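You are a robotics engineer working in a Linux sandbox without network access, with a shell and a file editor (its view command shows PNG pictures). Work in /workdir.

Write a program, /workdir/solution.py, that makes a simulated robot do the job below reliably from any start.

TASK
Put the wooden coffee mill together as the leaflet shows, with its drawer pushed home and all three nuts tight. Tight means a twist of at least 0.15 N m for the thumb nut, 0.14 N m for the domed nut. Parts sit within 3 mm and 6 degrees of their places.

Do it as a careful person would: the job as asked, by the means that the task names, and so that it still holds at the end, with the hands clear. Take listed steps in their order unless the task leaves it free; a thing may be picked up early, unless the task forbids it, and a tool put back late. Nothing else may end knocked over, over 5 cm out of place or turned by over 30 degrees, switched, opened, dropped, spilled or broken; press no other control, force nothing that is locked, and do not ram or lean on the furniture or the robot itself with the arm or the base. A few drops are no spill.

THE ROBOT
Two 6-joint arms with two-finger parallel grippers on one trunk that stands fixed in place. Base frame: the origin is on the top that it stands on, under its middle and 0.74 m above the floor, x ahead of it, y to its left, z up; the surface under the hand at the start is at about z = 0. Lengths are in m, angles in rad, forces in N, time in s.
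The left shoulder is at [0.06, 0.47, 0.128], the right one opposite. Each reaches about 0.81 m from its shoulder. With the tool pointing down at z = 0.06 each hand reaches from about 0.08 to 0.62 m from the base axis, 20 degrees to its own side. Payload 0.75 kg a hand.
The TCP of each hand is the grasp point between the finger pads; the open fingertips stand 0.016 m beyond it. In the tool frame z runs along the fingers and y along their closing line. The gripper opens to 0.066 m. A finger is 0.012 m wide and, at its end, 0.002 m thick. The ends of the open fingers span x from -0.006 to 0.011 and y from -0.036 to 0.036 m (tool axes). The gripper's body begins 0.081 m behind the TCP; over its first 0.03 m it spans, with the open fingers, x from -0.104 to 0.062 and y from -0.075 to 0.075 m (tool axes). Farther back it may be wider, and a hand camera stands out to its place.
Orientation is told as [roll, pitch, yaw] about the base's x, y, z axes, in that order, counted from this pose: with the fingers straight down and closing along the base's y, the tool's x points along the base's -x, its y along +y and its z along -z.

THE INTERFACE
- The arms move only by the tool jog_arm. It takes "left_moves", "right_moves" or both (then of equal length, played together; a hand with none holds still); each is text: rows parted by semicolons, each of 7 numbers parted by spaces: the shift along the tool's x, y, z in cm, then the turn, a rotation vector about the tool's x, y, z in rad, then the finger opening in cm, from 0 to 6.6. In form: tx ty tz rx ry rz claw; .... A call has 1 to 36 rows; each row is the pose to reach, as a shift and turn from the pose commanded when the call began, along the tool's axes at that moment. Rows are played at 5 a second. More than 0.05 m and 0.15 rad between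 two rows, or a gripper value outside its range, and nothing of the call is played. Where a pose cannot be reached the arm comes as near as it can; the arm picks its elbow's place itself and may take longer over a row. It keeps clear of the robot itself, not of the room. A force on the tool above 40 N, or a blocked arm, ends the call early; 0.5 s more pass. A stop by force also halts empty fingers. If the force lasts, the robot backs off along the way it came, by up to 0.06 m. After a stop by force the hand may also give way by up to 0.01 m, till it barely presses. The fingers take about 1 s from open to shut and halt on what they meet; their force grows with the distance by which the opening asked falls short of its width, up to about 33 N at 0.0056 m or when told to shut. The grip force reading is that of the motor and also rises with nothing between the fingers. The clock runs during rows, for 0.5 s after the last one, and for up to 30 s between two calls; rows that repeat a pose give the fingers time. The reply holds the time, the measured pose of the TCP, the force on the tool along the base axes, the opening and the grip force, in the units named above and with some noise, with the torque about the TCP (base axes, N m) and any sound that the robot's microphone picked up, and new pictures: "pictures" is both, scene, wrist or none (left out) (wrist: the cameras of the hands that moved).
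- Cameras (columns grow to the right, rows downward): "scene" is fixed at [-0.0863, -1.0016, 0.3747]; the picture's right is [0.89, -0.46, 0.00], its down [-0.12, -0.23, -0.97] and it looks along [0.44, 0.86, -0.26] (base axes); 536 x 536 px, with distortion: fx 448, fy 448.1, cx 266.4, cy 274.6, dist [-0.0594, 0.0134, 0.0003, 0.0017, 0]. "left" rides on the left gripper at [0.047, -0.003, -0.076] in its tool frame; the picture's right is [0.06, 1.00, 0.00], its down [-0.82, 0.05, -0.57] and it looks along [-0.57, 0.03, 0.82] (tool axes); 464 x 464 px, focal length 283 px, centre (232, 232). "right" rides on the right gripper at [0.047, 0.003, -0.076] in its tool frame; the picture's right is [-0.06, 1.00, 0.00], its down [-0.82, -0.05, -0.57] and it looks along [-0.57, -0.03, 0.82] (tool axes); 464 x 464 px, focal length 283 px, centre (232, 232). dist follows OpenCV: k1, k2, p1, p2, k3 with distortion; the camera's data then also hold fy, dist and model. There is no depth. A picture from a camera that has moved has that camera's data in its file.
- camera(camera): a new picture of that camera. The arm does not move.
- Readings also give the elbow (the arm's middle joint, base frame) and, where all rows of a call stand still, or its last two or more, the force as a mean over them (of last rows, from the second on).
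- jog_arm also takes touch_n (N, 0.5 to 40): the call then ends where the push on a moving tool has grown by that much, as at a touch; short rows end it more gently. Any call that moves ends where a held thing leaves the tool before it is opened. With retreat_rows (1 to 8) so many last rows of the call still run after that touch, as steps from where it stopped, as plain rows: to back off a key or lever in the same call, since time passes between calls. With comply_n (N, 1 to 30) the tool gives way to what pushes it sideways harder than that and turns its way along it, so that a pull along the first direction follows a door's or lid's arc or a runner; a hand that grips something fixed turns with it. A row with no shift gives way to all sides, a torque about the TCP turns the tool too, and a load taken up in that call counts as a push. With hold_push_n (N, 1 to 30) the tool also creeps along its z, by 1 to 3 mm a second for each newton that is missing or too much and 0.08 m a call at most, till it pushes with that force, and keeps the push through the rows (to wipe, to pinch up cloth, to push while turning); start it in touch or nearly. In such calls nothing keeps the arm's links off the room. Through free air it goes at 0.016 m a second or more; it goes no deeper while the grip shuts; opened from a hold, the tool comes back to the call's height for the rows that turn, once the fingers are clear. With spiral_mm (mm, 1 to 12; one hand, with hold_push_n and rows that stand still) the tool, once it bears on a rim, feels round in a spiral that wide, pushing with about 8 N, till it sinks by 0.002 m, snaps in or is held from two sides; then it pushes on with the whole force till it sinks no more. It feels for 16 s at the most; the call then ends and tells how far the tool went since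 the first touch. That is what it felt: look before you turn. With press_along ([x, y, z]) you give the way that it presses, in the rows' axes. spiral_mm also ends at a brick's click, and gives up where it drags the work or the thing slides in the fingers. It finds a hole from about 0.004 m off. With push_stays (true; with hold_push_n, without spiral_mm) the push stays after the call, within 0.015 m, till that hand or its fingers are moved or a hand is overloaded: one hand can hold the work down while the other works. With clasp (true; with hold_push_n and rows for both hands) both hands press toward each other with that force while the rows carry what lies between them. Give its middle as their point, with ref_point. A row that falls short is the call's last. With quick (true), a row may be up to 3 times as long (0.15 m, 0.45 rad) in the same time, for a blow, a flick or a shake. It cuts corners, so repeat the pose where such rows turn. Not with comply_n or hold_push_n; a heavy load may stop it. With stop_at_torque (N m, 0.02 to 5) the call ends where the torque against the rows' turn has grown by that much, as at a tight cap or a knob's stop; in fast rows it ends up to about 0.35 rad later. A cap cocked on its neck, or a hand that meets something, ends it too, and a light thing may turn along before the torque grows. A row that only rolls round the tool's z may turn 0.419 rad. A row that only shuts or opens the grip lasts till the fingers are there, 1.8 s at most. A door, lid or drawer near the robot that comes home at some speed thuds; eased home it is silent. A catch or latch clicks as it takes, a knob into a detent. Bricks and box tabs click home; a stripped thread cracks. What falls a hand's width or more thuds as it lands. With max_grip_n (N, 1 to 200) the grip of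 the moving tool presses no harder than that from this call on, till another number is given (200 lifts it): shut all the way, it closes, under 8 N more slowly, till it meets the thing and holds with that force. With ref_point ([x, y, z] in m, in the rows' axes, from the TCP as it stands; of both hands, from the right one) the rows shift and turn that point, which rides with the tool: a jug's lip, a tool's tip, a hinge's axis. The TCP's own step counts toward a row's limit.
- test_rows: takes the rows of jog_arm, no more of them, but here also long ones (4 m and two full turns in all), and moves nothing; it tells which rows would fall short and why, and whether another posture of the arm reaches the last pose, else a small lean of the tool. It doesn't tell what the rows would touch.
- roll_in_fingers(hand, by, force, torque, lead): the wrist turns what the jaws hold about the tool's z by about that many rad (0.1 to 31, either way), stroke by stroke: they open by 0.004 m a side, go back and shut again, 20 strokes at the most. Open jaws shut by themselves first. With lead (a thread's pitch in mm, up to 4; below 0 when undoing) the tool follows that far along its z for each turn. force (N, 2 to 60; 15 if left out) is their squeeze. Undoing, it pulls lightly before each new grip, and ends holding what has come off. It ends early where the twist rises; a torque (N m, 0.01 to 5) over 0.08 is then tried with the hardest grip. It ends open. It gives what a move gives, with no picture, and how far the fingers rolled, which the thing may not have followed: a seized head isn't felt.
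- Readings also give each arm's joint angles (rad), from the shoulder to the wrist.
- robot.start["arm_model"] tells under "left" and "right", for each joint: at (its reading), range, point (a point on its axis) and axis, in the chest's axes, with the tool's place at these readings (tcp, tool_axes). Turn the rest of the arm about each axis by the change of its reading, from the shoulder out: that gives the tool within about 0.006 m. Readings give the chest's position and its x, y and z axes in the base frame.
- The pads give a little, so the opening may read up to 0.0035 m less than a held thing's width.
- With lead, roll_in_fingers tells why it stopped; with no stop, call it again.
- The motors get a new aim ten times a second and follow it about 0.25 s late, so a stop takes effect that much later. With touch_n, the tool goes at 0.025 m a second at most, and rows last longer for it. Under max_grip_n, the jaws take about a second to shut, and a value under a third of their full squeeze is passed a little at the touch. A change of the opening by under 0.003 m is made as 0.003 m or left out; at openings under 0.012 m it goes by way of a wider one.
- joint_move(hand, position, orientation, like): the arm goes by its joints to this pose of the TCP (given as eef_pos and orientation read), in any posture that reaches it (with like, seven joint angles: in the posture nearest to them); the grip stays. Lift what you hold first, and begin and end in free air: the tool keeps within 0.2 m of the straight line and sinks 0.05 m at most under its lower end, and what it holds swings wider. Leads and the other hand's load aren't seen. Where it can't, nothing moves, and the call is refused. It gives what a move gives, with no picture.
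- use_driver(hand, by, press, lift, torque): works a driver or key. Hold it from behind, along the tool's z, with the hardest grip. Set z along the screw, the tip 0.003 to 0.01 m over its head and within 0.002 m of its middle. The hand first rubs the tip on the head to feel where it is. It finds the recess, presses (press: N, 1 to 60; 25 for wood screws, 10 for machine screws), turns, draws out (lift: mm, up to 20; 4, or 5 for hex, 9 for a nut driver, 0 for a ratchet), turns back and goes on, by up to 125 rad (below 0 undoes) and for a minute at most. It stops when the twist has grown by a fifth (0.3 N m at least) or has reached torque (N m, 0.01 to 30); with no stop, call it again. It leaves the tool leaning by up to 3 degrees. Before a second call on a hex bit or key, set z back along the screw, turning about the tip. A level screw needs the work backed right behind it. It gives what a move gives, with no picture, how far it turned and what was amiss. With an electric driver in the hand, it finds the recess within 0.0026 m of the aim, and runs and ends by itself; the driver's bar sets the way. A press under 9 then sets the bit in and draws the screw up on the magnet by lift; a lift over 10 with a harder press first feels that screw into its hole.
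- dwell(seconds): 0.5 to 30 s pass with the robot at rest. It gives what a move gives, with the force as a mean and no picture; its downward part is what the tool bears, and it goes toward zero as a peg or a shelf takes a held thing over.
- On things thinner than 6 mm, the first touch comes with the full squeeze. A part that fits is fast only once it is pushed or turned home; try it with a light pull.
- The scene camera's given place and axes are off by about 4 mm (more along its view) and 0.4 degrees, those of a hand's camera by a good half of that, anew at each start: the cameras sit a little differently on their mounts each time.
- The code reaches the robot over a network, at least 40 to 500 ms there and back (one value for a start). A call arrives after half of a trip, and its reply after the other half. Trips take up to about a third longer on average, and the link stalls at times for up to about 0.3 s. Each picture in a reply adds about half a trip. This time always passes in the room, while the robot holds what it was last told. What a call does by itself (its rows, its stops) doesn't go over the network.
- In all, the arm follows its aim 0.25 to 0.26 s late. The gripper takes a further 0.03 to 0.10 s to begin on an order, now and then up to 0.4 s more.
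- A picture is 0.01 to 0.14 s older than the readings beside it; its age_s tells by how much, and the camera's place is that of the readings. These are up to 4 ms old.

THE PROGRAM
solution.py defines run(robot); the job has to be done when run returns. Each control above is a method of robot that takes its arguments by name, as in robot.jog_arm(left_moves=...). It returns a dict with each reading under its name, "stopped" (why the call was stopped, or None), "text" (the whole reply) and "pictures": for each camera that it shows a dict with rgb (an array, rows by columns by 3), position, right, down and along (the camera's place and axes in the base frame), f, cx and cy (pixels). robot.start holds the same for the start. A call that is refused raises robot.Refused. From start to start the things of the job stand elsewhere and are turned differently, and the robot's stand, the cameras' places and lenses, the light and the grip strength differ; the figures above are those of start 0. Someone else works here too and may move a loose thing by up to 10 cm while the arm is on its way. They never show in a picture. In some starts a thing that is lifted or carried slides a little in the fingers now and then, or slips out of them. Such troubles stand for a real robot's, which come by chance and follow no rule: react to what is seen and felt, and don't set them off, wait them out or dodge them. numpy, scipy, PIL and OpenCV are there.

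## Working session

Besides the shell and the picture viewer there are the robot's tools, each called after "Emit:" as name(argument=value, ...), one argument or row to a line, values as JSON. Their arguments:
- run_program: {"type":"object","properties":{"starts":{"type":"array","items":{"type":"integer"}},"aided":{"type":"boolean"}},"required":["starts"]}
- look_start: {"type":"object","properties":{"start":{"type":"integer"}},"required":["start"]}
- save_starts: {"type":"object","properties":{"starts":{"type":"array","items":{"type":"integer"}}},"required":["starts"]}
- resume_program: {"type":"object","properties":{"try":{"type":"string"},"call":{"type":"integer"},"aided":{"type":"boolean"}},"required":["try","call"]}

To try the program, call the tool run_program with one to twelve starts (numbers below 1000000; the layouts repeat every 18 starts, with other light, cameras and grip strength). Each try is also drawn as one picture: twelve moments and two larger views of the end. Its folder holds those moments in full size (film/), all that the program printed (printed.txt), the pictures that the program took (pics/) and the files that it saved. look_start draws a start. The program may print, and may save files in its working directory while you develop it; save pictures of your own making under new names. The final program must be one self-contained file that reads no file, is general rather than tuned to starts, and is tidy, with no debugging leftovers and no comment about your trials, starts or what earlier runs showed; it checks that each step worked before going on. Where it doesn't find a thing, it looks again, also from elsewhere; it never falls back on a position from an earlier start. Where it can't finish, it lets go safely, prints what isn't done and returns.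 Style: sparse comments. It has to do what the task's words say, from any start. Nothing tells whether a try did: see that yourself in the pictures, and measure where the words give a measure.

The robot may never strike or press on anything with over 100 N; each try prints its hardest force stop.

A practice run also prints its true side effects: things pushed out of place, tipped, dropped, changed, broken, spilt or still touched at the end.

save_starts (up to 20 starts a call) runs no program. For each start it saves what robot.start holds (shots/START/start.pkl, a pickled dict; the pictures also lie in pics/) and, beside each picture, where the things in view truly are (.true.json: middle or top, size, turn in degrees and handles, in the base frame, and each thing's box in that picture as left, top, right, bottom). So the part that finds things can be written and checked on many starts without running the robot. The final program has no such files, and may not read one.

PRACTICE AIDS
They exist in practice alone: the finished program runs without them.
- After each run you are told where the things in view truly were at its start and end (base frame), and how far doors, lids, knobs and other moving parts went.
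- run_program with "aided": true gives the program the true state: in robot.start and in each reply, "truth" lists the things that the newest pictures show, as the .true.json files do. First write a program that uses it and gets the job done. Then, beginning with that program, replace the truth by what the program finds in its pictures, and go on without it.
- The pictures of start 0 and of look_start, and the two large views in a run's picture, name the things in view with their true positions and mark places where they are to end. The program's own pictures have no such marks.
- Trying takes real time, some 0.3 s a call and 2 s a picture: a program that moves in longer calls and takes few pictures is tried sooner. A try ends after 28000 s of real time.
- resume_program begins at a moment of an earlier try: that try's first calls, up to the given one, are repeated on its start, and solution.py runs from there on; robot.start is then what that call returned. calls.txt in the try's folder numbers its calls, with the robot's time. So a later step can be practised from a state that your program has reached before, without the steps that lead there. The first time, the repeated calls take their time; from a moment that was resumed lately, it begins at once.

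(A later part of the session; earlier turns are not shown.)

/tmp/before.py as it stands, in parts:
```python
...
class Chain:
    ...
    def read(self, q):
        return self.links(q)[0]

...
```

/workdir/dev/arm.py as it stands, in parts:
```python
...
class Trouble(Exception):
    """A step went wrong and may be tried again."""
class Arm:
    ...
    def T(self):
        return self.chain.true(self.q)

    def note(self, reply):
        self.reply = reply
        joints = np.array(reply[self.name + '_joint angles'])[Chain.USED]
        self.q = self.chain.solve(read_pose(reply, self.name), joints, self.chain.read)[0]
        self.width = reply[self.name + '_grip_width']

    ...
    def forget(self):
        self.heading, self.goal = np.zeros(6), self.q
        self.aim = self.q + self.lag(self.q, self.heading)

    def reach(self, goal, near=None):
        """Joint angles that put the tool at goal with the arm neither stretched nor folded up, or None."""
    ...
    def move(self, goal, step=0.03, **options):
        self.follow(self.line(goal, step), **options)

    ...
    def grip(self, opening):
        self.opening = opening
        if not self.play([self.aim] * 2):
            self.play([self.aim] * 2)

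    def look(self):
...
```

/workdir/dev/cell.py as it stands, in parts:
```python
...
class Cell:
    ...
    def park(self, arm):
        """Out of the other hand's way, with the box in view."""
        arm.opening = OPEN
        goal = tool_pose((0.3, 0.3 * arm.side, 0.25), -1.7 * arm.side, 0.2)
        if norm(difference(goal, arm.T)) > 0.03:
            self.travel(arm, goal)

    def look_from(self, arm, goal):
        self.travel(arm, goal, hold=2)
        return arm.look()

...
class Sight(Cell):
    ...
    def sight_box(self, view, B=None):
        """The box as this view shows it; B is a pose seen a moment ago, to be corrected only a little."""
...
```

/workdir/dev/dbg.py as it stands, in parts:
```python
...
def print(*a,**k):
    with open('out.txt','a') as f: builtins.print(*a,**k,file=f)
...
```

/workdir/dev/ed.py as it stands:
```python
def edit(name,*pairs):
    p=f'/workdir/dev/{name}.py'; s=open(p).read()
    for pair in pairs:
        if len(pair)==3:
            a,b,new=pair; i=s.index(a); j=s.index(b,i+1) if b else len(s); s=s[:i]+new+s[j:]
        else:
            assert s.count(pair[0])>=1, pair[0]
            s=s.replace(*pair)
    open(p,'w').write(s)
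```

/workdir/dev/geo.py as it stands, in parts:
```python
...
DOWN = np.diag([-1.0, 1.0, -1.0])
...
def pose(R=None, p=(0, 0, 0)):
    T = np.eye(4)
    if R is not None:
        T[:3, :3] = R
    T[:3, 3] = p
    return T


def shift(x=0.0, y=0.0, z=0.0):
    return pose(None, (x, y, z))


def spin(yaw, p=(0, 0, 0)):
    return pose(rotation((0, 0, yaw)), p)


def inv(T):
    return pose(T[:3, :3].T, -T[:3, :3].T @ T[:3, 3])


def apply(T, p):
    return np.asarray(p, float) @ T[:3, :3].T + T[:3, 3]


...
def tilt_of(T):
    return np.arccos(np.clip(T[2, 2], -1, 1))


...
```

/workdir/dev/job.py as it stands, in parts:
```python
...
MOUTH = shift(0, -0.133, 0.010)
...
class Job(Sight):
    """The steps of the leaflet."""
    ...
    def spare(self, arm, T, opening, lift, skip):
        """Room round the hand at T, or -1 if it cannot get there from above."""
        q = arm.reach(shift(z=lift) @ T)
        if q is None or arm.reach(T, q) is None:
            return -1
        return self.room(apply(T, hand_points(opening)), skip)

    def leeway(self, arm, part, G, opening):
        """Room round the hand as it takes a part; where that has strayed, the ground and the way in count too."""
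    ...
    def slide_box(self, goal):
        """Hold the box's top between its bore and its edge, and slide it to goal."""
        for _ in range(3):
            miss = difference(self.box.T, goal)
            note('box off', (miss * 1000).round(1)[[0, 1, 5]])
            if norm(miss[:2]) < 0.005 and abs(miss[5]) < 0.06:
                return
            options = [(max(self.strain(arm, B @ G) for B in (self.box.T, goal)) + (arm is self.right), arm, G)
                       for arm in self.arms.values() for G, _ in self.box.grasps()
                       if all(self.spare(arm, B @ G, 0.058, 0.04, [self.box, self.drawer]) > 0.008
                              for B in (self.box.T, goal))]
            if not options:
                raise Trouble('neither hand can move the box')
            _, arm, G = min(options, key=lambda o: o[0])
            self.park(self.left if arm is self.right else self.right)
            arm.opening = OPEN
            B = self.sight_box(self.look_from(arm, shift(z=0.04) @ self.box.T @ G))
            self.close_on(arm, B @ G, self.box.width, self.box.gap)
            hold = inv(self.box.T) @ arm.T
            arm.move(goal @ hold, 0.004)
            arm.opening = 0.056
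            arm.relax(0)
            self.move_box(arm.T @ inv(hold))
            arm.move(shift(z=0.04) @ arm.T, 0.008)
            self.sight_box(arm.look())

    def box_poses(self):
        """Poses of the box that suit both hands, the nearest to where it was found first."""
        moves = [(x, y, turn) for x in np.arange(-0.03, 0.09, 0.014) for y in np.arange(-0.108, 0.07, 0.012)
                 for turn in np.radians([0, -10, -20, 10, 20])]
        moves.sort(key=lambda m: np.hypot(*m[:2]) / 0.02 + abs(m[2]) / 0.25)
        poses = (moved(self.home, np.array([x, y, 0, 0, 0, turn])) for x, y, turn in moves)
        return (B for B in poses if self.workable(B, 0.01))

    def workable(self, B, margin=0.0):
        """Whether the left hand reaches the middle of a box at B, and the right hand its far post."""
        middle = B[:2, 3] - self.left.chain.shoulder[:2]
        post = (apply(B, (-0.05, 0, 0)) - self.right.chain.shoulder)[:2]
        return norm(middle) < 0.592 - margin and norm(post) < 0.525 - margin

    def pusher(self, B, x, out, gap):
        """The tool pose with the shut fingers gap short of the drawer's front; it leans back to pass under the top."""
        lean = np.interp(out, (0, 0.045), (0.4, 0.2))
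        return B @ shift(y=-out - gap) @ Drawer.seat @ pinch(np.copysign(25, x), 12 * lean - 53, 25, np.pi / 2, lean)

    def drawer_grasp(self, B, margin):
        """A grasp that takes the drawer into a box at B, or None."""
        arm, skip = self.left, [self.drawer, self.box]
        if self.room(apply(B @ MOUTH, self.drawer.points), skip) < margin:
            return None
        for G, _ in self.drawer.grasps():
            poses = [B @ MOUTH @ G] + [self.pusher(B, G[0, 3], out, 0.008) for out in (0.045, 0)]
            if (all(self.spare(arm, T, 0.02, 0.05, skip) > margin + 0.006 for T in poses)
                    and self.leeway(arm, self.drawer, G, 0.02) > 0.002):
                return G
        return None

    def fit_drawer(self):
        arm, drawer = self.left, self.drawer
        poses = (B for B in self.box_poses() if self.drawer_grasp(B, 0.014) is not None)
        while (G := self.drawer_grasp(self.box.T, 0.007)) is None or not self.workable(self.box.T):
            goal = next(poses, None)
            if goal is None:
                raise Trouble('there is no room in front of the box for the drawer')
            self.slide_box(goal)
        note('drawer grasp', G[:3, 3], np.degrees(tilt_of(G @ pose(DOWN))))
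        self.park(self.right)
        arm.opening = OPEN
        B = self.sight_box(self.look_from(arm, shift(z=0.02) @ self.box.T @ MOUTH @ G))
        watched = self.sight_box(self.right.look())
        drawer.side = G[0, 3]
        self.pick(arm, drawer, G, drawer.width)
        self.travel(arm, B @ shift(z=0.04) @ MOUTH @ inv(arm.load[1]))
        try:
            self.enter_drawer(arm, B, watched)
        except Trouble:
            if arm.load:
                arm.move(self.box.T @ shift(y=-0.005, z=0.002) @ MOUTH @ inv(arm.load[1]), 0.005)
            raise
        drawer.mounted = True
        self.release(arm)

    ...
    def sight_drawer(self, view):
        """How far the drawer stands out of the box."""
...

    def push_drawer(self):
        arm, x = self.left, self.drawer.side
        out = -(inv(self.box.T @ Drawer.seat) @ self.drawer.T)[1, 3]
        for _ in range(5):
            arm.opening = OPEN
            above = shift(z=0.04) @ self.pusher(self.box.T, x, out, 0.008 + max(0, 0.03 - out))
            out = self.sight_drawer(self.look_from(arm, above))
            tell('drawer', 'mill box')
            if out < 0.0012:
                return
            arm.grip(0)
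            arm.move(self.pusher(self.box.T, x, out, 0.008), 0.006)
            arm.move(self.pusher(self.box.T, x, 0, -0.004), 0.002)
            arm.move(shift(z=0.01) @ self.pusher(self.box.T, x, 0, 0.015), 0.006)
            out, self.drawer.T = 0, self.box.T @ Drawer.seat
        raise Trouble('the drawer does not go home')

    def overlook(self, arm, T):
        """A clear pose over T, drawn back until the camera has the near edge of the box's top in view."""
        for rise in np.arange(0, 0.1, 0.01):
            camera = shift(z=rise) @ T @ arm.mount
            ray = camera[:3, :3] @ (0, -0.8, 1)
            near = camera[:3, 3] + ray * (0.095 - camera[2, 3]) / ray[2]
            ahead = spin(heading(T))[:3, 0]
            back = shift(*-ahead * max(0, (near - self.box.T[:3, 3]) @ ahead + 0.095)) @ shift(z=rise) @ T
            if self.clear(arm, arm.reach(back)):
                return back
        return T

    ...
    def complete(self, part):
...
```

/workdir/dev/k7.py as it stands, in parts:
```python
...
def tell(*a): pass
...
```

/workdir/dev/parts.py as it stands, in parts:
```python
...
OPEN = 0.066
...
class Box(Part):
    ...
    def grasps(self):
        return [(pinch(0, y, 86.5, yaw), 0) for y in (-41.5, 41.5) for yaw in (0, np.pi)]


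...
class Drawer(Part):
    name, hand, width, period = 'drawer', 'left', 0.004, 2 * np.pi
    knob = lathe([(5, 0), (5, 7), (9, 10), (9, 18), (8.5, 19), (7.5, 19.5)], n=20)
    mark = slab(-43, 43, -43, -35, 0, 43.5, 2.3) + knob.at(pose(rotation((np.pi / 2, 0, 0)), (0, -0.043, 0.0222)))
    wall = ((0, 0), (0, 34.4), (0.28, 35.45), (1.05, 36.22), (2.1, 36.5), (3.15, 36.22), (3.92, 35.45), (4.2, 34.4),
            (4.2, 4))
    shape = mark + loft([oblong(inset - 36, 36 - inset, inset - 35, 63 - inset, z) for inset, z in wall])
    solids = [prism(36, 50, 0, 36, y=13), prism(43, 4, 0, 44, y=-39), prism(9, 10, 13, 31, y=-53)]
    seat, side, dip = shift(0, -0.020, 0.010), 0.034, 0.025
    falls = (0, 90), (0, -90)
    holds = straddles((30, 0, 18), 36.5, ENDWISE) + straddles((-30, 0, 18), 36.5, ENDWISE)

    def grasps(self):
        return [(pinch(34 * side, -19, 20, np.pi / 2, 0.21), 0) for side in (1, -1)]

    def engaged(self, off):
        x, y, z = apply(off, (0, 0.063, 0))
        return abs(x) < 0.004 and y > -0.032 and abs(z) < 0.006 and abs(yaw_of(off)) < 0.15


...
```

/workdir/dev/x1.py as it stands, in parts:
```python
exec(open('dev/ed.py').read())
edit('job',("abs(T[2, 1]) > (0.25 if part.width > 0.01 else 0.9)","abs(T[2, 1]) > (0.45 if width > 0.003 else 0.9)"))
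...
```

```bash
cd /workdir && sed -n 915,936p runs/048_start214/calls.txt | tr '\n' ';'; sed -n 236,302p dev/parts.py; cat > solution.py <<'E'
def run(robot):
    print(robot.start['text'][:1800])
E
```

```text
915 2087.7 s jog_arm;916 2089.7 s jog_arm;917 2091.2 s jog_arm;918 2091.4 s camera;919 2094.0 s jog_arm;920 2095.7 s jog_arm;921 2097.7 s jog_arm;922 2100.9 s jog_arm;923 2102.3 s jog_arm;924 2103.4 s jog_arm;925 2106.4 s jog_arm;926 2112.8 s jog_arm;927 2113.0 s camera;928 2117.5 s jog_arm;929 2117.7 s camera;930 2122.7 s jog_arm;931 2122.9 s camera;932 2128.9 s jog_arm;933 2131.0 s jog_arm;934 2131.2 s camera;935 2134.7 s jog_arm;936 2137.5 s jog_arm;             + total(wire(circle(3.65, 7, x, n=18)) for x in (-50, 50)))
    solids = [prism(61, 11, 0, 7)]
    seat, entries = shift(z=0.134), (0.046,)
    falls, reversible = ((90, 0),), True
    holds = [hold for x in (-40, 0, 40)
             for hold in straddles((x, 0, 4), 22, ACROSS[::12]) + straddles((x, 0, 3.5), 7, ENDWISE)]

    def grasps(self):
        return [(pinch(0, 0, z, yaw, lean), lean + (z > 0))
                for z in (-1.5, 1.5) for yaw in (0, np.pi) for lean in LEANS[:2]]


class ThumbNut(Part):
    name, width = 'thumb nut', 0.022
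    mark = wire(circle(3.25, 12, n=18))
    shape = lathe([(10.3, 0), (11, 0.8), (11, 11), (10, 12)]) + mark
    solids = [drum(11, 0, 12)]
    entries, thread, shoulder, torque, reversible = (0.012,), 0.006, 0.012, 0.15, True
    falls, holds = ((0, 90),), straddles((0, 0, 6), 22, ACROSS) + straddles((0, 0, 6), 12, ENDWISE)

    def __init__(self, x):
        super().__init__()
        self.seat = shift(x, 0, 0.141)

    def grasps(self):
        return [(tool_pose((0, 0, 0.0187), yaw), 0) for yaw in YAWS]


class Collar(Part):
    name, width, period = 'collar', 0.035, np.pi / 2
    angles = np.radians(20.5 + np.add.outer(np.arange(12) * 30, (-9.5, -5.5, 5.5, 9.5))).ravel()
    radii = np.tile((16.65, 18.4, 18.4, 16.65), 12)
    teeth = radii[:, None] * np.c_[np.cos(angles), np.sin(angles), np.zeros(48)] / 1000
    mark = wire(square(3.85, 9))
    shape = loft([teeth, teeth + (0, 0, 0.009)]) + mark
    solids = [drum(18, 0, 9)]
    seat, entries, keyed, reversible = shift(z=0.1494), (0.0306,), True, True
    falls, holds = ((0, 90),), straddles((0, 0, 4.5), 35, ACROSS) + straddles((0, 0, 4.5), 9, ENDWISE)

    def grasps(self):
        return [(pinch(0, 0, 2.5, yaw), 0) for yaw in YAWS]


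class Crank(Part):
    name, width, rest, period = 'crank', 0.022, 0.020, 2 * np.pi
    mark = lathe([(6, 5), (6, 10.8), (13, 20.4), (13, 34.6), (10.3, 39.8)], 85, n=24)
    shape = lathe([(11, 0), (11, 11)]) + wire(square(3.8, 11)) + block(9.5, 92, -6, 6, 0, 5) + mark
    solids = [drum(11, 0, 11), prism(42, 6, 0, 5, 50), drum(13, 5, 40, 85)]
    seat, entries, keyed = shift(z=0.1584), (0.0216,), True
    falls, droop = ((90, 0), (-90, 0)), 0.2
    holds = straddles((85, 0, 27), 26, ACROSS) + straddles((0, 0, 5.5), 11, ENDWISE)

    def grasps(self):
        return [(pinch(0, 0, 2.5, yaw, lean), lean) for yaw in (0, np.pi) for lean in LEANS[:2]]


class DomedNut(Part):
    name, width = 'domed nut', 0.022
    mark = lathe([(9.2, 11), (8.6, 13.6), (6.9, 16.3), (4, 18.3), (1, 19)])
    shape = lathe([(11, 0), (11, 10), (10, 11)]) + mark
    solids = [drum(11, 0, 19)]
    seat, entries, thread, pitch = shift(z=0.1694), (0.0106,), 0.0045, 0.00075
    shoulder, torque = 0.011, 0.14
    falls, holds = ((0, 90), (0, 123)), straddles((0, 0, 5.5), 22, ACROSS) + straddles((0, 0, 9.5), 19, ENDWISE)
    grasps = ThumbNut.grasps
```

Emit:
resume_program(
  try="048_start214",
  call=920,
)

```text
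start 214: the program ran to its end; ended at 2096 s after 0 calls; force stops 0; side effects: none; picture: runs/051_start214/film.png
truly, at the start (base frame, m): mill box middle [0.259, -0.036, 0.077], turned -116.0 degrees; grounds drawer middle [0.276, 0.31, 0.031], turned -89.0 degrees; burr ring middle [0.392, 0.328, 0.027], turned -89.0 degrees; burr shaft middle [0.379, 0.228, 0.075], turned -89.0 degrees; brass hopper middle [0.25, 0.175, 0.027], turned -89.0 degrees; shaft bridge middle [0.416, -0.307, 0.026], turned -97.0 degrees; notched collar middle [0.286, -0.382, 0.015], turned -97.0 degrees; mill crank middle [0.339, -0.291, 0.04], turned -97.0 degrees; domed nut middle [0.232, -0.325, 0.02], turned -97.0 degrees; thumb nut middle [0.257, -0.207, 0.016], turned -97.0 degrees; thumb nut middle [0.25, -0.267, 0.016], turned -97.0 degrees; mill fittings board middle [0.327, -0.296, 0.011], turned -97.0 degrees; mill parts board middle [0.319, 0.246, 0.012], turned -89.0 degrees; box mill leaflet middle [0.64, -0.384, 0.133], turned -90.0 degrees
truly, at the end (base frame, m): mill box middle [0.218, -0.083, 0.077], turned -132.0 degrees; grounds drawer middle [0.204, -0.069, 0.031], turned -132.0 degrees; burr ring middle [0.219, -0.084, 0.092], turned -142.0 degrees; burr shaft middle [0.219, -0.084, 0.117], turned 110.0 degrees; brass hopper middle [0.22, -0.084, 0.116], turned -157.0 degrees; shaft bridge middle [0.219, -0.084, 0.138], turned -132.0 degrees; notched collar middle [0.218, -0.083, 0.154], turned -164.0 degrees; mill crank middle [0.197, -0.045, 0.177], turned 119.0 degrees; domed nut middle [0.218, -0.083, 0.178], turned 96.0 degrees; thumb nut middle [0.252, -0.046, 0.147], turned -111.0 degrees; thumb nut middle [0.186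, -0.121, 0.147], turned -99.0 degrees; mill parts board middle [0.319, 0.246, 0.012], turned -89.0 degrees; mill fittings board middle [0.327, -0.306, 0.011], turned -95.0 degrees
time_s: 2095.7
left_eef_pos: [0.1905, 0.0463, 0.1922]
left_orientation: [-0.07, -1.082, -1.197]
left_ft_force: [-1.8, 7.3, -2.2]
left_torque: [-0.28, -0.01, -0.02]
left_grip_width: 0.0
left_gripper_force: 16.7
left_joint angles: [1.269, -0.178, 0.0, 2.264, -0.216, -0.028, 0.25]
left_elbow: [0.0619, 0.465, 0.434]
left hand out of reach, approached as far as the arm can: row 4 (row 4: the arm can't take that pose from this posture; short by 0.002 m and 0.07 rad)
right_eef_pos: [0.2128, -0.0806, 0.2159]
right_orientation: [-0.045, 0.023, -2.499]
right_ft_force: [1.4, 3.2, -2.3]
right_torque: [0.08, -0.04, -0.02]
right_grip_width: 0.0657
right_gripper_force: 0.0
right_joint angles: [1.183, 0.171, 0.0, 1.393, 0.026, 1.534, -2.601]
right_elbow: [0.101, -0.368, 0.4139]
left joints allow a turn about the tool's z of: [4.189, -3.491]
chest position: [0.0, -0.0001, 0.1279]
chest axes: [[1.0, 0.0, 0.0], [0.0, 1.0, 0.0], [0.0, 0.0, 1.0]]
```

```bash
cd /workdir && python3 - <<'E'
exec(open('dev/ed.py').read())
edit('job',
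("    def pusher(self, B, x, out, gap):", '''    def make_room(self, suits):
        """Slide the box until suits(pose, margin) holds for it."""
        goals = (B for B in self.box_poses() if suits(B, 0.014))
        while not suits(self.box.T, 0.007):
            goal = next(goals, None)
            if goal is None:
                raise Trouble('there is no room in front of the box for the drawer')
            self.slide_box(goal)
        self.park(self.right)

    def pusher(self, B, x, out, gap):'''),
("    def drawer_grasp(self, B, margin):","        arm.opening = OPEN\n        B = self.sight_box(self.look_from(arm, shift(z=0.02)",'''    def push_room(self, B, x, lift):
        """Room round the hand as it pushes the drawer, at side x, into a box at B."""
        return min(self.spare(self.left, self.pusher(B, x, out, 0.008), 0.02, lift, [self.drawer, self.box])
                   for out in (0.045, 0))

    def drawer_grasp(self, B, margin):
        """A grasp that takes the drawer into a box at B, or None."""
        arm, skip = self.left, [self.drawer, self.box]
        if self.room(apply(B @ MOUTH, self.drawer.points), skip) < margin:
            return None
        for G, _ in self.drawer.grasps():
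            room = min(self.spare(arm, B @ MOUTH @ G, 0.02, 0.05, skip), self.push_room(B, G[0, 3], 0.05))
            if room > margin + 0.006 and self.leeway(arm, self.drawer, G, 0.02) > 0.002:
                return G
        return None

    def fit_drawer(self):
        arm, drawer = self.left, self.drawer
        self.make_room(lambda B, margin: self.workable(B) and self.drawer_grasp(B, margin) is not None)
        G = self.drawer_grasp(self.box.T, 0.007)
        note('drawer grasp', G[:3, 3], np.degrees(tilt_of(G @ pose(DOWN))))
'''),
("        drawer.side = G[0, 3]\n","        drawer.side, drawer.pushed = G[0, 3], False\n"),
("    def push_drawer(self):","    def overlook(self, arm, T):",'''    def push_drawer(self):
        def above(B):
            out = -(inv(self.box.T @ drawer.seat) @ drawer.T)[1, 3]
            return shift(z=0.04) @ self.pusher(B, drawer.side, out, 0.008 + max(0, 0.03 - out))

        def suits(B, margin):
            return arm.reach(above(B)) is not None and self.push_room(B, drawer.side, 0.04) > margin

        arm, drawer = self.left, self.drawer
        for _ in range(7):
            self.make_room(suits)
            arm.opening = OPEN
            out = self.sight_drawer(self.look_from(arm, above(self.box.T)))
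            tell('drawer', 'mill box')
            if out < 0.0012:
                return
            # A drawer that has skewed takes the box along; a push at its other side frees it.
            if drawer.pushed and out > 0.004:
                drawer.side, drawer.pushed = -drawer.side, False
                continue
            arm.grip(0)
            arm.move(self.pusher(self.box.T, drawer.side, out, 0.008), 0.006)
            arm.move(self.pusher(self.box.T, drawer.side, 0, -0.004), 0.002)
            drawer.T, drawer.pushed = self.box.T @ drawer.seat, True
            arm.move(shift(z=0.01) @ self.pusher(self.box.T, drawer.side, 0, 0.015), 0.006)
        raise Trouble('the drawer does not go home')

'''))
edit('parts',("    seat, side, dip = shift(0, -0.020, 0.010), 0.034, 0.025\n","    seat, side, pushed, dip = shift(0, -0.020, 0.010), 0.034, False, 0.025\n"))
E
cat > dev/m11.py <<'E'
_ti=Trouble.__init__
def _init(s,*a):
    _ti(s,*a); print('   RAISE',a[0],' < '.join('%s:%d'%(f.name,f.lineno) for f in traceback.extract_stack()[-2:-8:-1]))
Trouble.__init__=_init
def begin(robot):
    s=pickle.loads(zlib.decompress(base64.b64decode(RESUME))); spy=Spy(robot,115)
    spy.start=dict(robot.start,**s['start']); cam=dict(right=(1,0,0),down=(0,1,0),along=(0,0,1),position=(0,0,0)); spy.start['pictures']=dict(left=cam,right=cam)
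    job=Job(spy); parts=[job.box]+job.steps+list(job.boards.values()); vars(job).update(s['job']); job.unseen=s['unseen']; job.calibration.covariance=s['cov']
    for p,d in zip(parts,s['parts']): vars(p).update(d)
    r=spy.dwell(seconds=0.5)
    for n,(d,e,l) in s['arms'].items():
        a=job.arms[n]; vars(a).update(d); a.chain.errors=e; a.note(r); a.forget()
    job.left.opening=0
    job.box.T=spin(np.radians(-91),(0.242,-0.069,0)); d=job.drawer; d.T=job.box.T@d.seat; d.mounted=d.pushed=True; d.side=0.034
    return job
def main(job,robot):
    job.complete(job.drawer)
    for arm in job.arms.values(): job.park(arm)
    job.right.look(); tell('drawer','mill box')
E
./b m11 049_start215 cal
```

```text
/workdir/runs/049_start215/log.pkl call 65
ok 2195 lines
```

Emit:
resume_program(
  try="048_start215",
  call=115,
  aided=true,
)

```text
start 215: the program ran to its end; ended at 344 s after 33 calls; force stops 0; side effects: none; picture: runs/052_start215/film.png
truly, at the start (base frame, m): mill box middle [0.231, -0.08, 0.077], turned -91.0 degrees; grounds drawer middle [0.273, 0.285, 0.031], turned -105.0 degrees; burr ring middle [0.388, 0.27, 0.027], turned -105.0 degrees; burr shaft middle [0.348, 0.177, 0.075], turned -105.0 degrees; brass hopper middle [0.21, 0.162, 0.027], turned -105.0 degrees; shaft bridge middle [0.417, -0.329, 0.026], turned -80.0 degrees; notched collar middle [0.314, -0.437, 0.015], turned -80.0 degrees; mill crank middle [0.339, -0.335, 0.04], turned -80.0 degrees; domed nut middle [0.246, -0.398, 0.02], turned -80.0 degrees; thumb nut middle [0.236, -0.278, 0.016], turned -80.0 degrees; thumb nut middle [0.246, -0.337, 0.016], turned -80.0 degrees; mill fittings board middle [0.328, -0.344, 0.011], turned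 -80.0 degrees; mill parts board middle [0.295, 0.212, 0.012], turned -105.0 degrees; box mill leaflet middle [0.617, -0.416, 0.133], turned -91.0 degrees
truly, at the end (base frame, m): mill box middle [0.234, -0.07, 0.077], turned -91.0 degrees; grounds drawer middle [0.214, -0.069, 0.031], turned -91.0 degrees; burr ring middle [0.388, 0.27, 0.027], turned -105.0 degrees; burr shaft middle [0.348, 0.177, 0.075], turned -105.0 degrees; brass hopper middle [0.21, 0.162, 0.027], turned -105.0 degrees; shaft bridge middle [0.417, -0.329, 0.026], turned -80.0 degrees; notched collar middle [0.314, -0.437, 0.015], turned -80.0 degrees; mill crank middle [0.339, -0.335, 0.04], turned -80.0 degrees; domed nut middle [0.246, -0.398, 0.02], turned -80.0 degrees; thumb nut middle [0.236, -0.278, 0.016], turned -80.0 degrees; thumb nut middle [0.246, -0.337, 0.016], turned -80.0 degrees; mill fittings board middle [0.328, -0.344, 0.011], turned -80.0 degrees; mill parts board middle [0.295, 0.212, 0.012], turned -105.0 degrees; box mill leaflet middle [0.617, -0.416, 0.133], turned -91.0 degrees
```

```bash
cd /workdir && ./o 052 | cut -c1-220
```

```text
## /workdir/runs/052_start215/out.txt
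[118] box 0.30 569 [ 5.6 1.8 -1.4 -14.5]
 RAISE the box is not where it was sight_box:1323 < sight_drawer:1733 < push_drawer:1757 < step:2053 < complete:2091 < main:2192
Trouble with the drawer: the box is not where it was.
 TRUTH mill box [0.285, -0.067] -86/0; grounds drawer [ 0 -53 31] 2/0
[122] find box 0.76 431 [44.4 -2.6 0.3 76.5]
[122] box off [56.1 -0.1 77.1]
[127] settled 1 [-0.2 -0.4 -0.8]
[131] closed [-0.9 -1.5 0.7] width 0.0426 22.8
[135] box off [ 2.7 -2.7 8.6]
[138] drawer out 36.5 0.69 239
 TRUTH mill box [0.231, -0.07] -90/0; grounds drawer [ 1 -56 31] 1/0
[140] drawer out 36.3 0.72 204
 TRUTH mill box [0.231, -0.07] -90/0; grounds drawer [ 1 -56 31] 1/0
[146] drawer out 0.3 0.60 172
 TRUTH mill box [0.234, -0.07] -91/0; grounds drawer [ -1 -20 31] 0/0
 TRUTH mill box [0.234, -0.07] -91/0; grounds drawer [ -1 -20 31] 0/0
```

```bash
cd /workdir && ./f && awk 'length>120' solution.py | wc -l && diff dev/final_047.py solution.py | head -120; cp solution.py dev/final_053.py
```

```text
ok 2090 lines
0
542c542
<     seat, side, dip = shift(0, -0.020, 0.010), 0.034, 0.025
---
>     seat, side, pushed, dip = shift(0, -0.020, 0.010), 0.034, False, 0.025
1641a1642,1651
>     def make_room(self, suits):
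>         """Slide the box until suits(pose, margin) holds for it."""
>         goals = (B for B in self.box_poses() if suits(B, 0.014))
>         while not suits(self.box.T, 0.007):
>             goal = next(goals, None)
>             if goal is None:
>                 raise Trouble('there is no room in front of the box for the drawer')
>             self.slide_box(goal)
>         self.park(self.right)
> 
1646a1657,1661
>     def push_room(self, B, x, lift):
>         """Room round the hand as it pushes the drawer, at side x, into a box at B."""
>         return min(self.spare(self.left, self.pusher(B, x, out, 0.008), 0.02, lift, [self.drawer, self.box])
>                    for out in (0.045, 0))
> 
1653,1655c1668,1669
<             poses = [B @ MOUTH @ G] + [self.pusher(B, G[0, 3], out, 0.008) for out in (0.045, 0)]
<             if (all(self.spare(arm, T, 0.02, 0.05, skip) > margin + 0.006 for T in poses)
<                     and self.leeway(arm, self.drawer, G, 0.02) > 0.002):
---
>             room = min(self.spare(arm, B @ MOUTH @ G, 0.02, 0.05, skip), self.push_room(B, G[0, 3], 0.05))
>             if room > margin + 0.006 and self.leeway(arm, self.drawer, G, 0.02) > 0.002:
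1661,1667c1675,1676
<         poses = (B for B in self.box_poses() if self.drawer_grasp(B, 0.014) is not None)
<         while (G := self.drawer_grasp(self.box.T, 0.007)) is None or not self.workable(self.box.T):
<             goal = next(poses, None)
<             if goal is None:
<                 raise Trouble('there is no room in front of the box for the drawer')
<             self.slide_box(goal)
<         self.park(self.right)
---
>         self.make_room(lambda B, margin: self.workable(B) and self.drawer_grasp(B, margin) is not None)
>         G = self.drawer_grasp(self.box.T, 0.007)
1671c1680
<         drawer.side = G[0, 3]
---
>         drawer.side, drawer.pushed = G[0, 3], False
1716,1718c1725,1734
<         arm, x = self.left, self.drawer.side
<         out = -(inv(self.box.T @ Drawer.seat) @ self.drawer.T)[1, 3]
<         for _ in range(5):
---
>         def above(B):
>             out = -(inv(self.box.T @ drawer.seat) @ drawer.T)[1, 3]
>             return shift(z=0.04) @ self.pusher(B, drawer.side, out, 0.008 + max(0, 0.03 - out))
> 
>         def suits(B, margin):
>             return arm.reach(above(B)) is not None and self.push_room(B, drawer.side, 0.04) > margin
> 
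>         arm, drawer = self.left, self.drawer
>         for _ in range(7):
>             self.make_room(suits)
1720,1721c1736
<             above = shift(z=0.04) @ self.pusher(self.box.T, x, out, 0.008 + max(0, 0.03 - out))
<             out = self.sight_drawer(self.look_from(arm, above))
---
>             out = self.sight_drawer(self.look_from(arm, above(self.box.T)))
1723a1739,1742
>             # A drawer that has skewed takes the box along; a push at its other side frees it.
>             if drawer.pushed and out > 0.004:
>                 drawer.side, drawer.pushed = -drawer.side, False
>                 continue
1725,1728c1744,1747
<             arm.move(self.pusher(self.box.T, x, out, 0.008), 0.006)
<             arm.move(self.pusher(self.box.T, x, 0, -0.004), 0.002)
<             arm.move(shift(z=0.01) @ self.pusher(self.box.T, x, 0, 0.015), 0.006)
<             out, self.drawer.T = 0, self.box.T @ Drawer.seat
---
>             arm.move(self.pusher(self.box.T, drawer.side, out, 0.008), 0.006)
>             arm.move(self.pusher(self.box.T, drawer.side, 0, -0.004), 0.002)
>             drawer.T, drawer.pushed = self.box.T @ drawer.seat, True
>             arm.move(shift(z=0.01) @ self.pusher(self.box.T, drawer.side, 0, 0.015), 0.006)
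```

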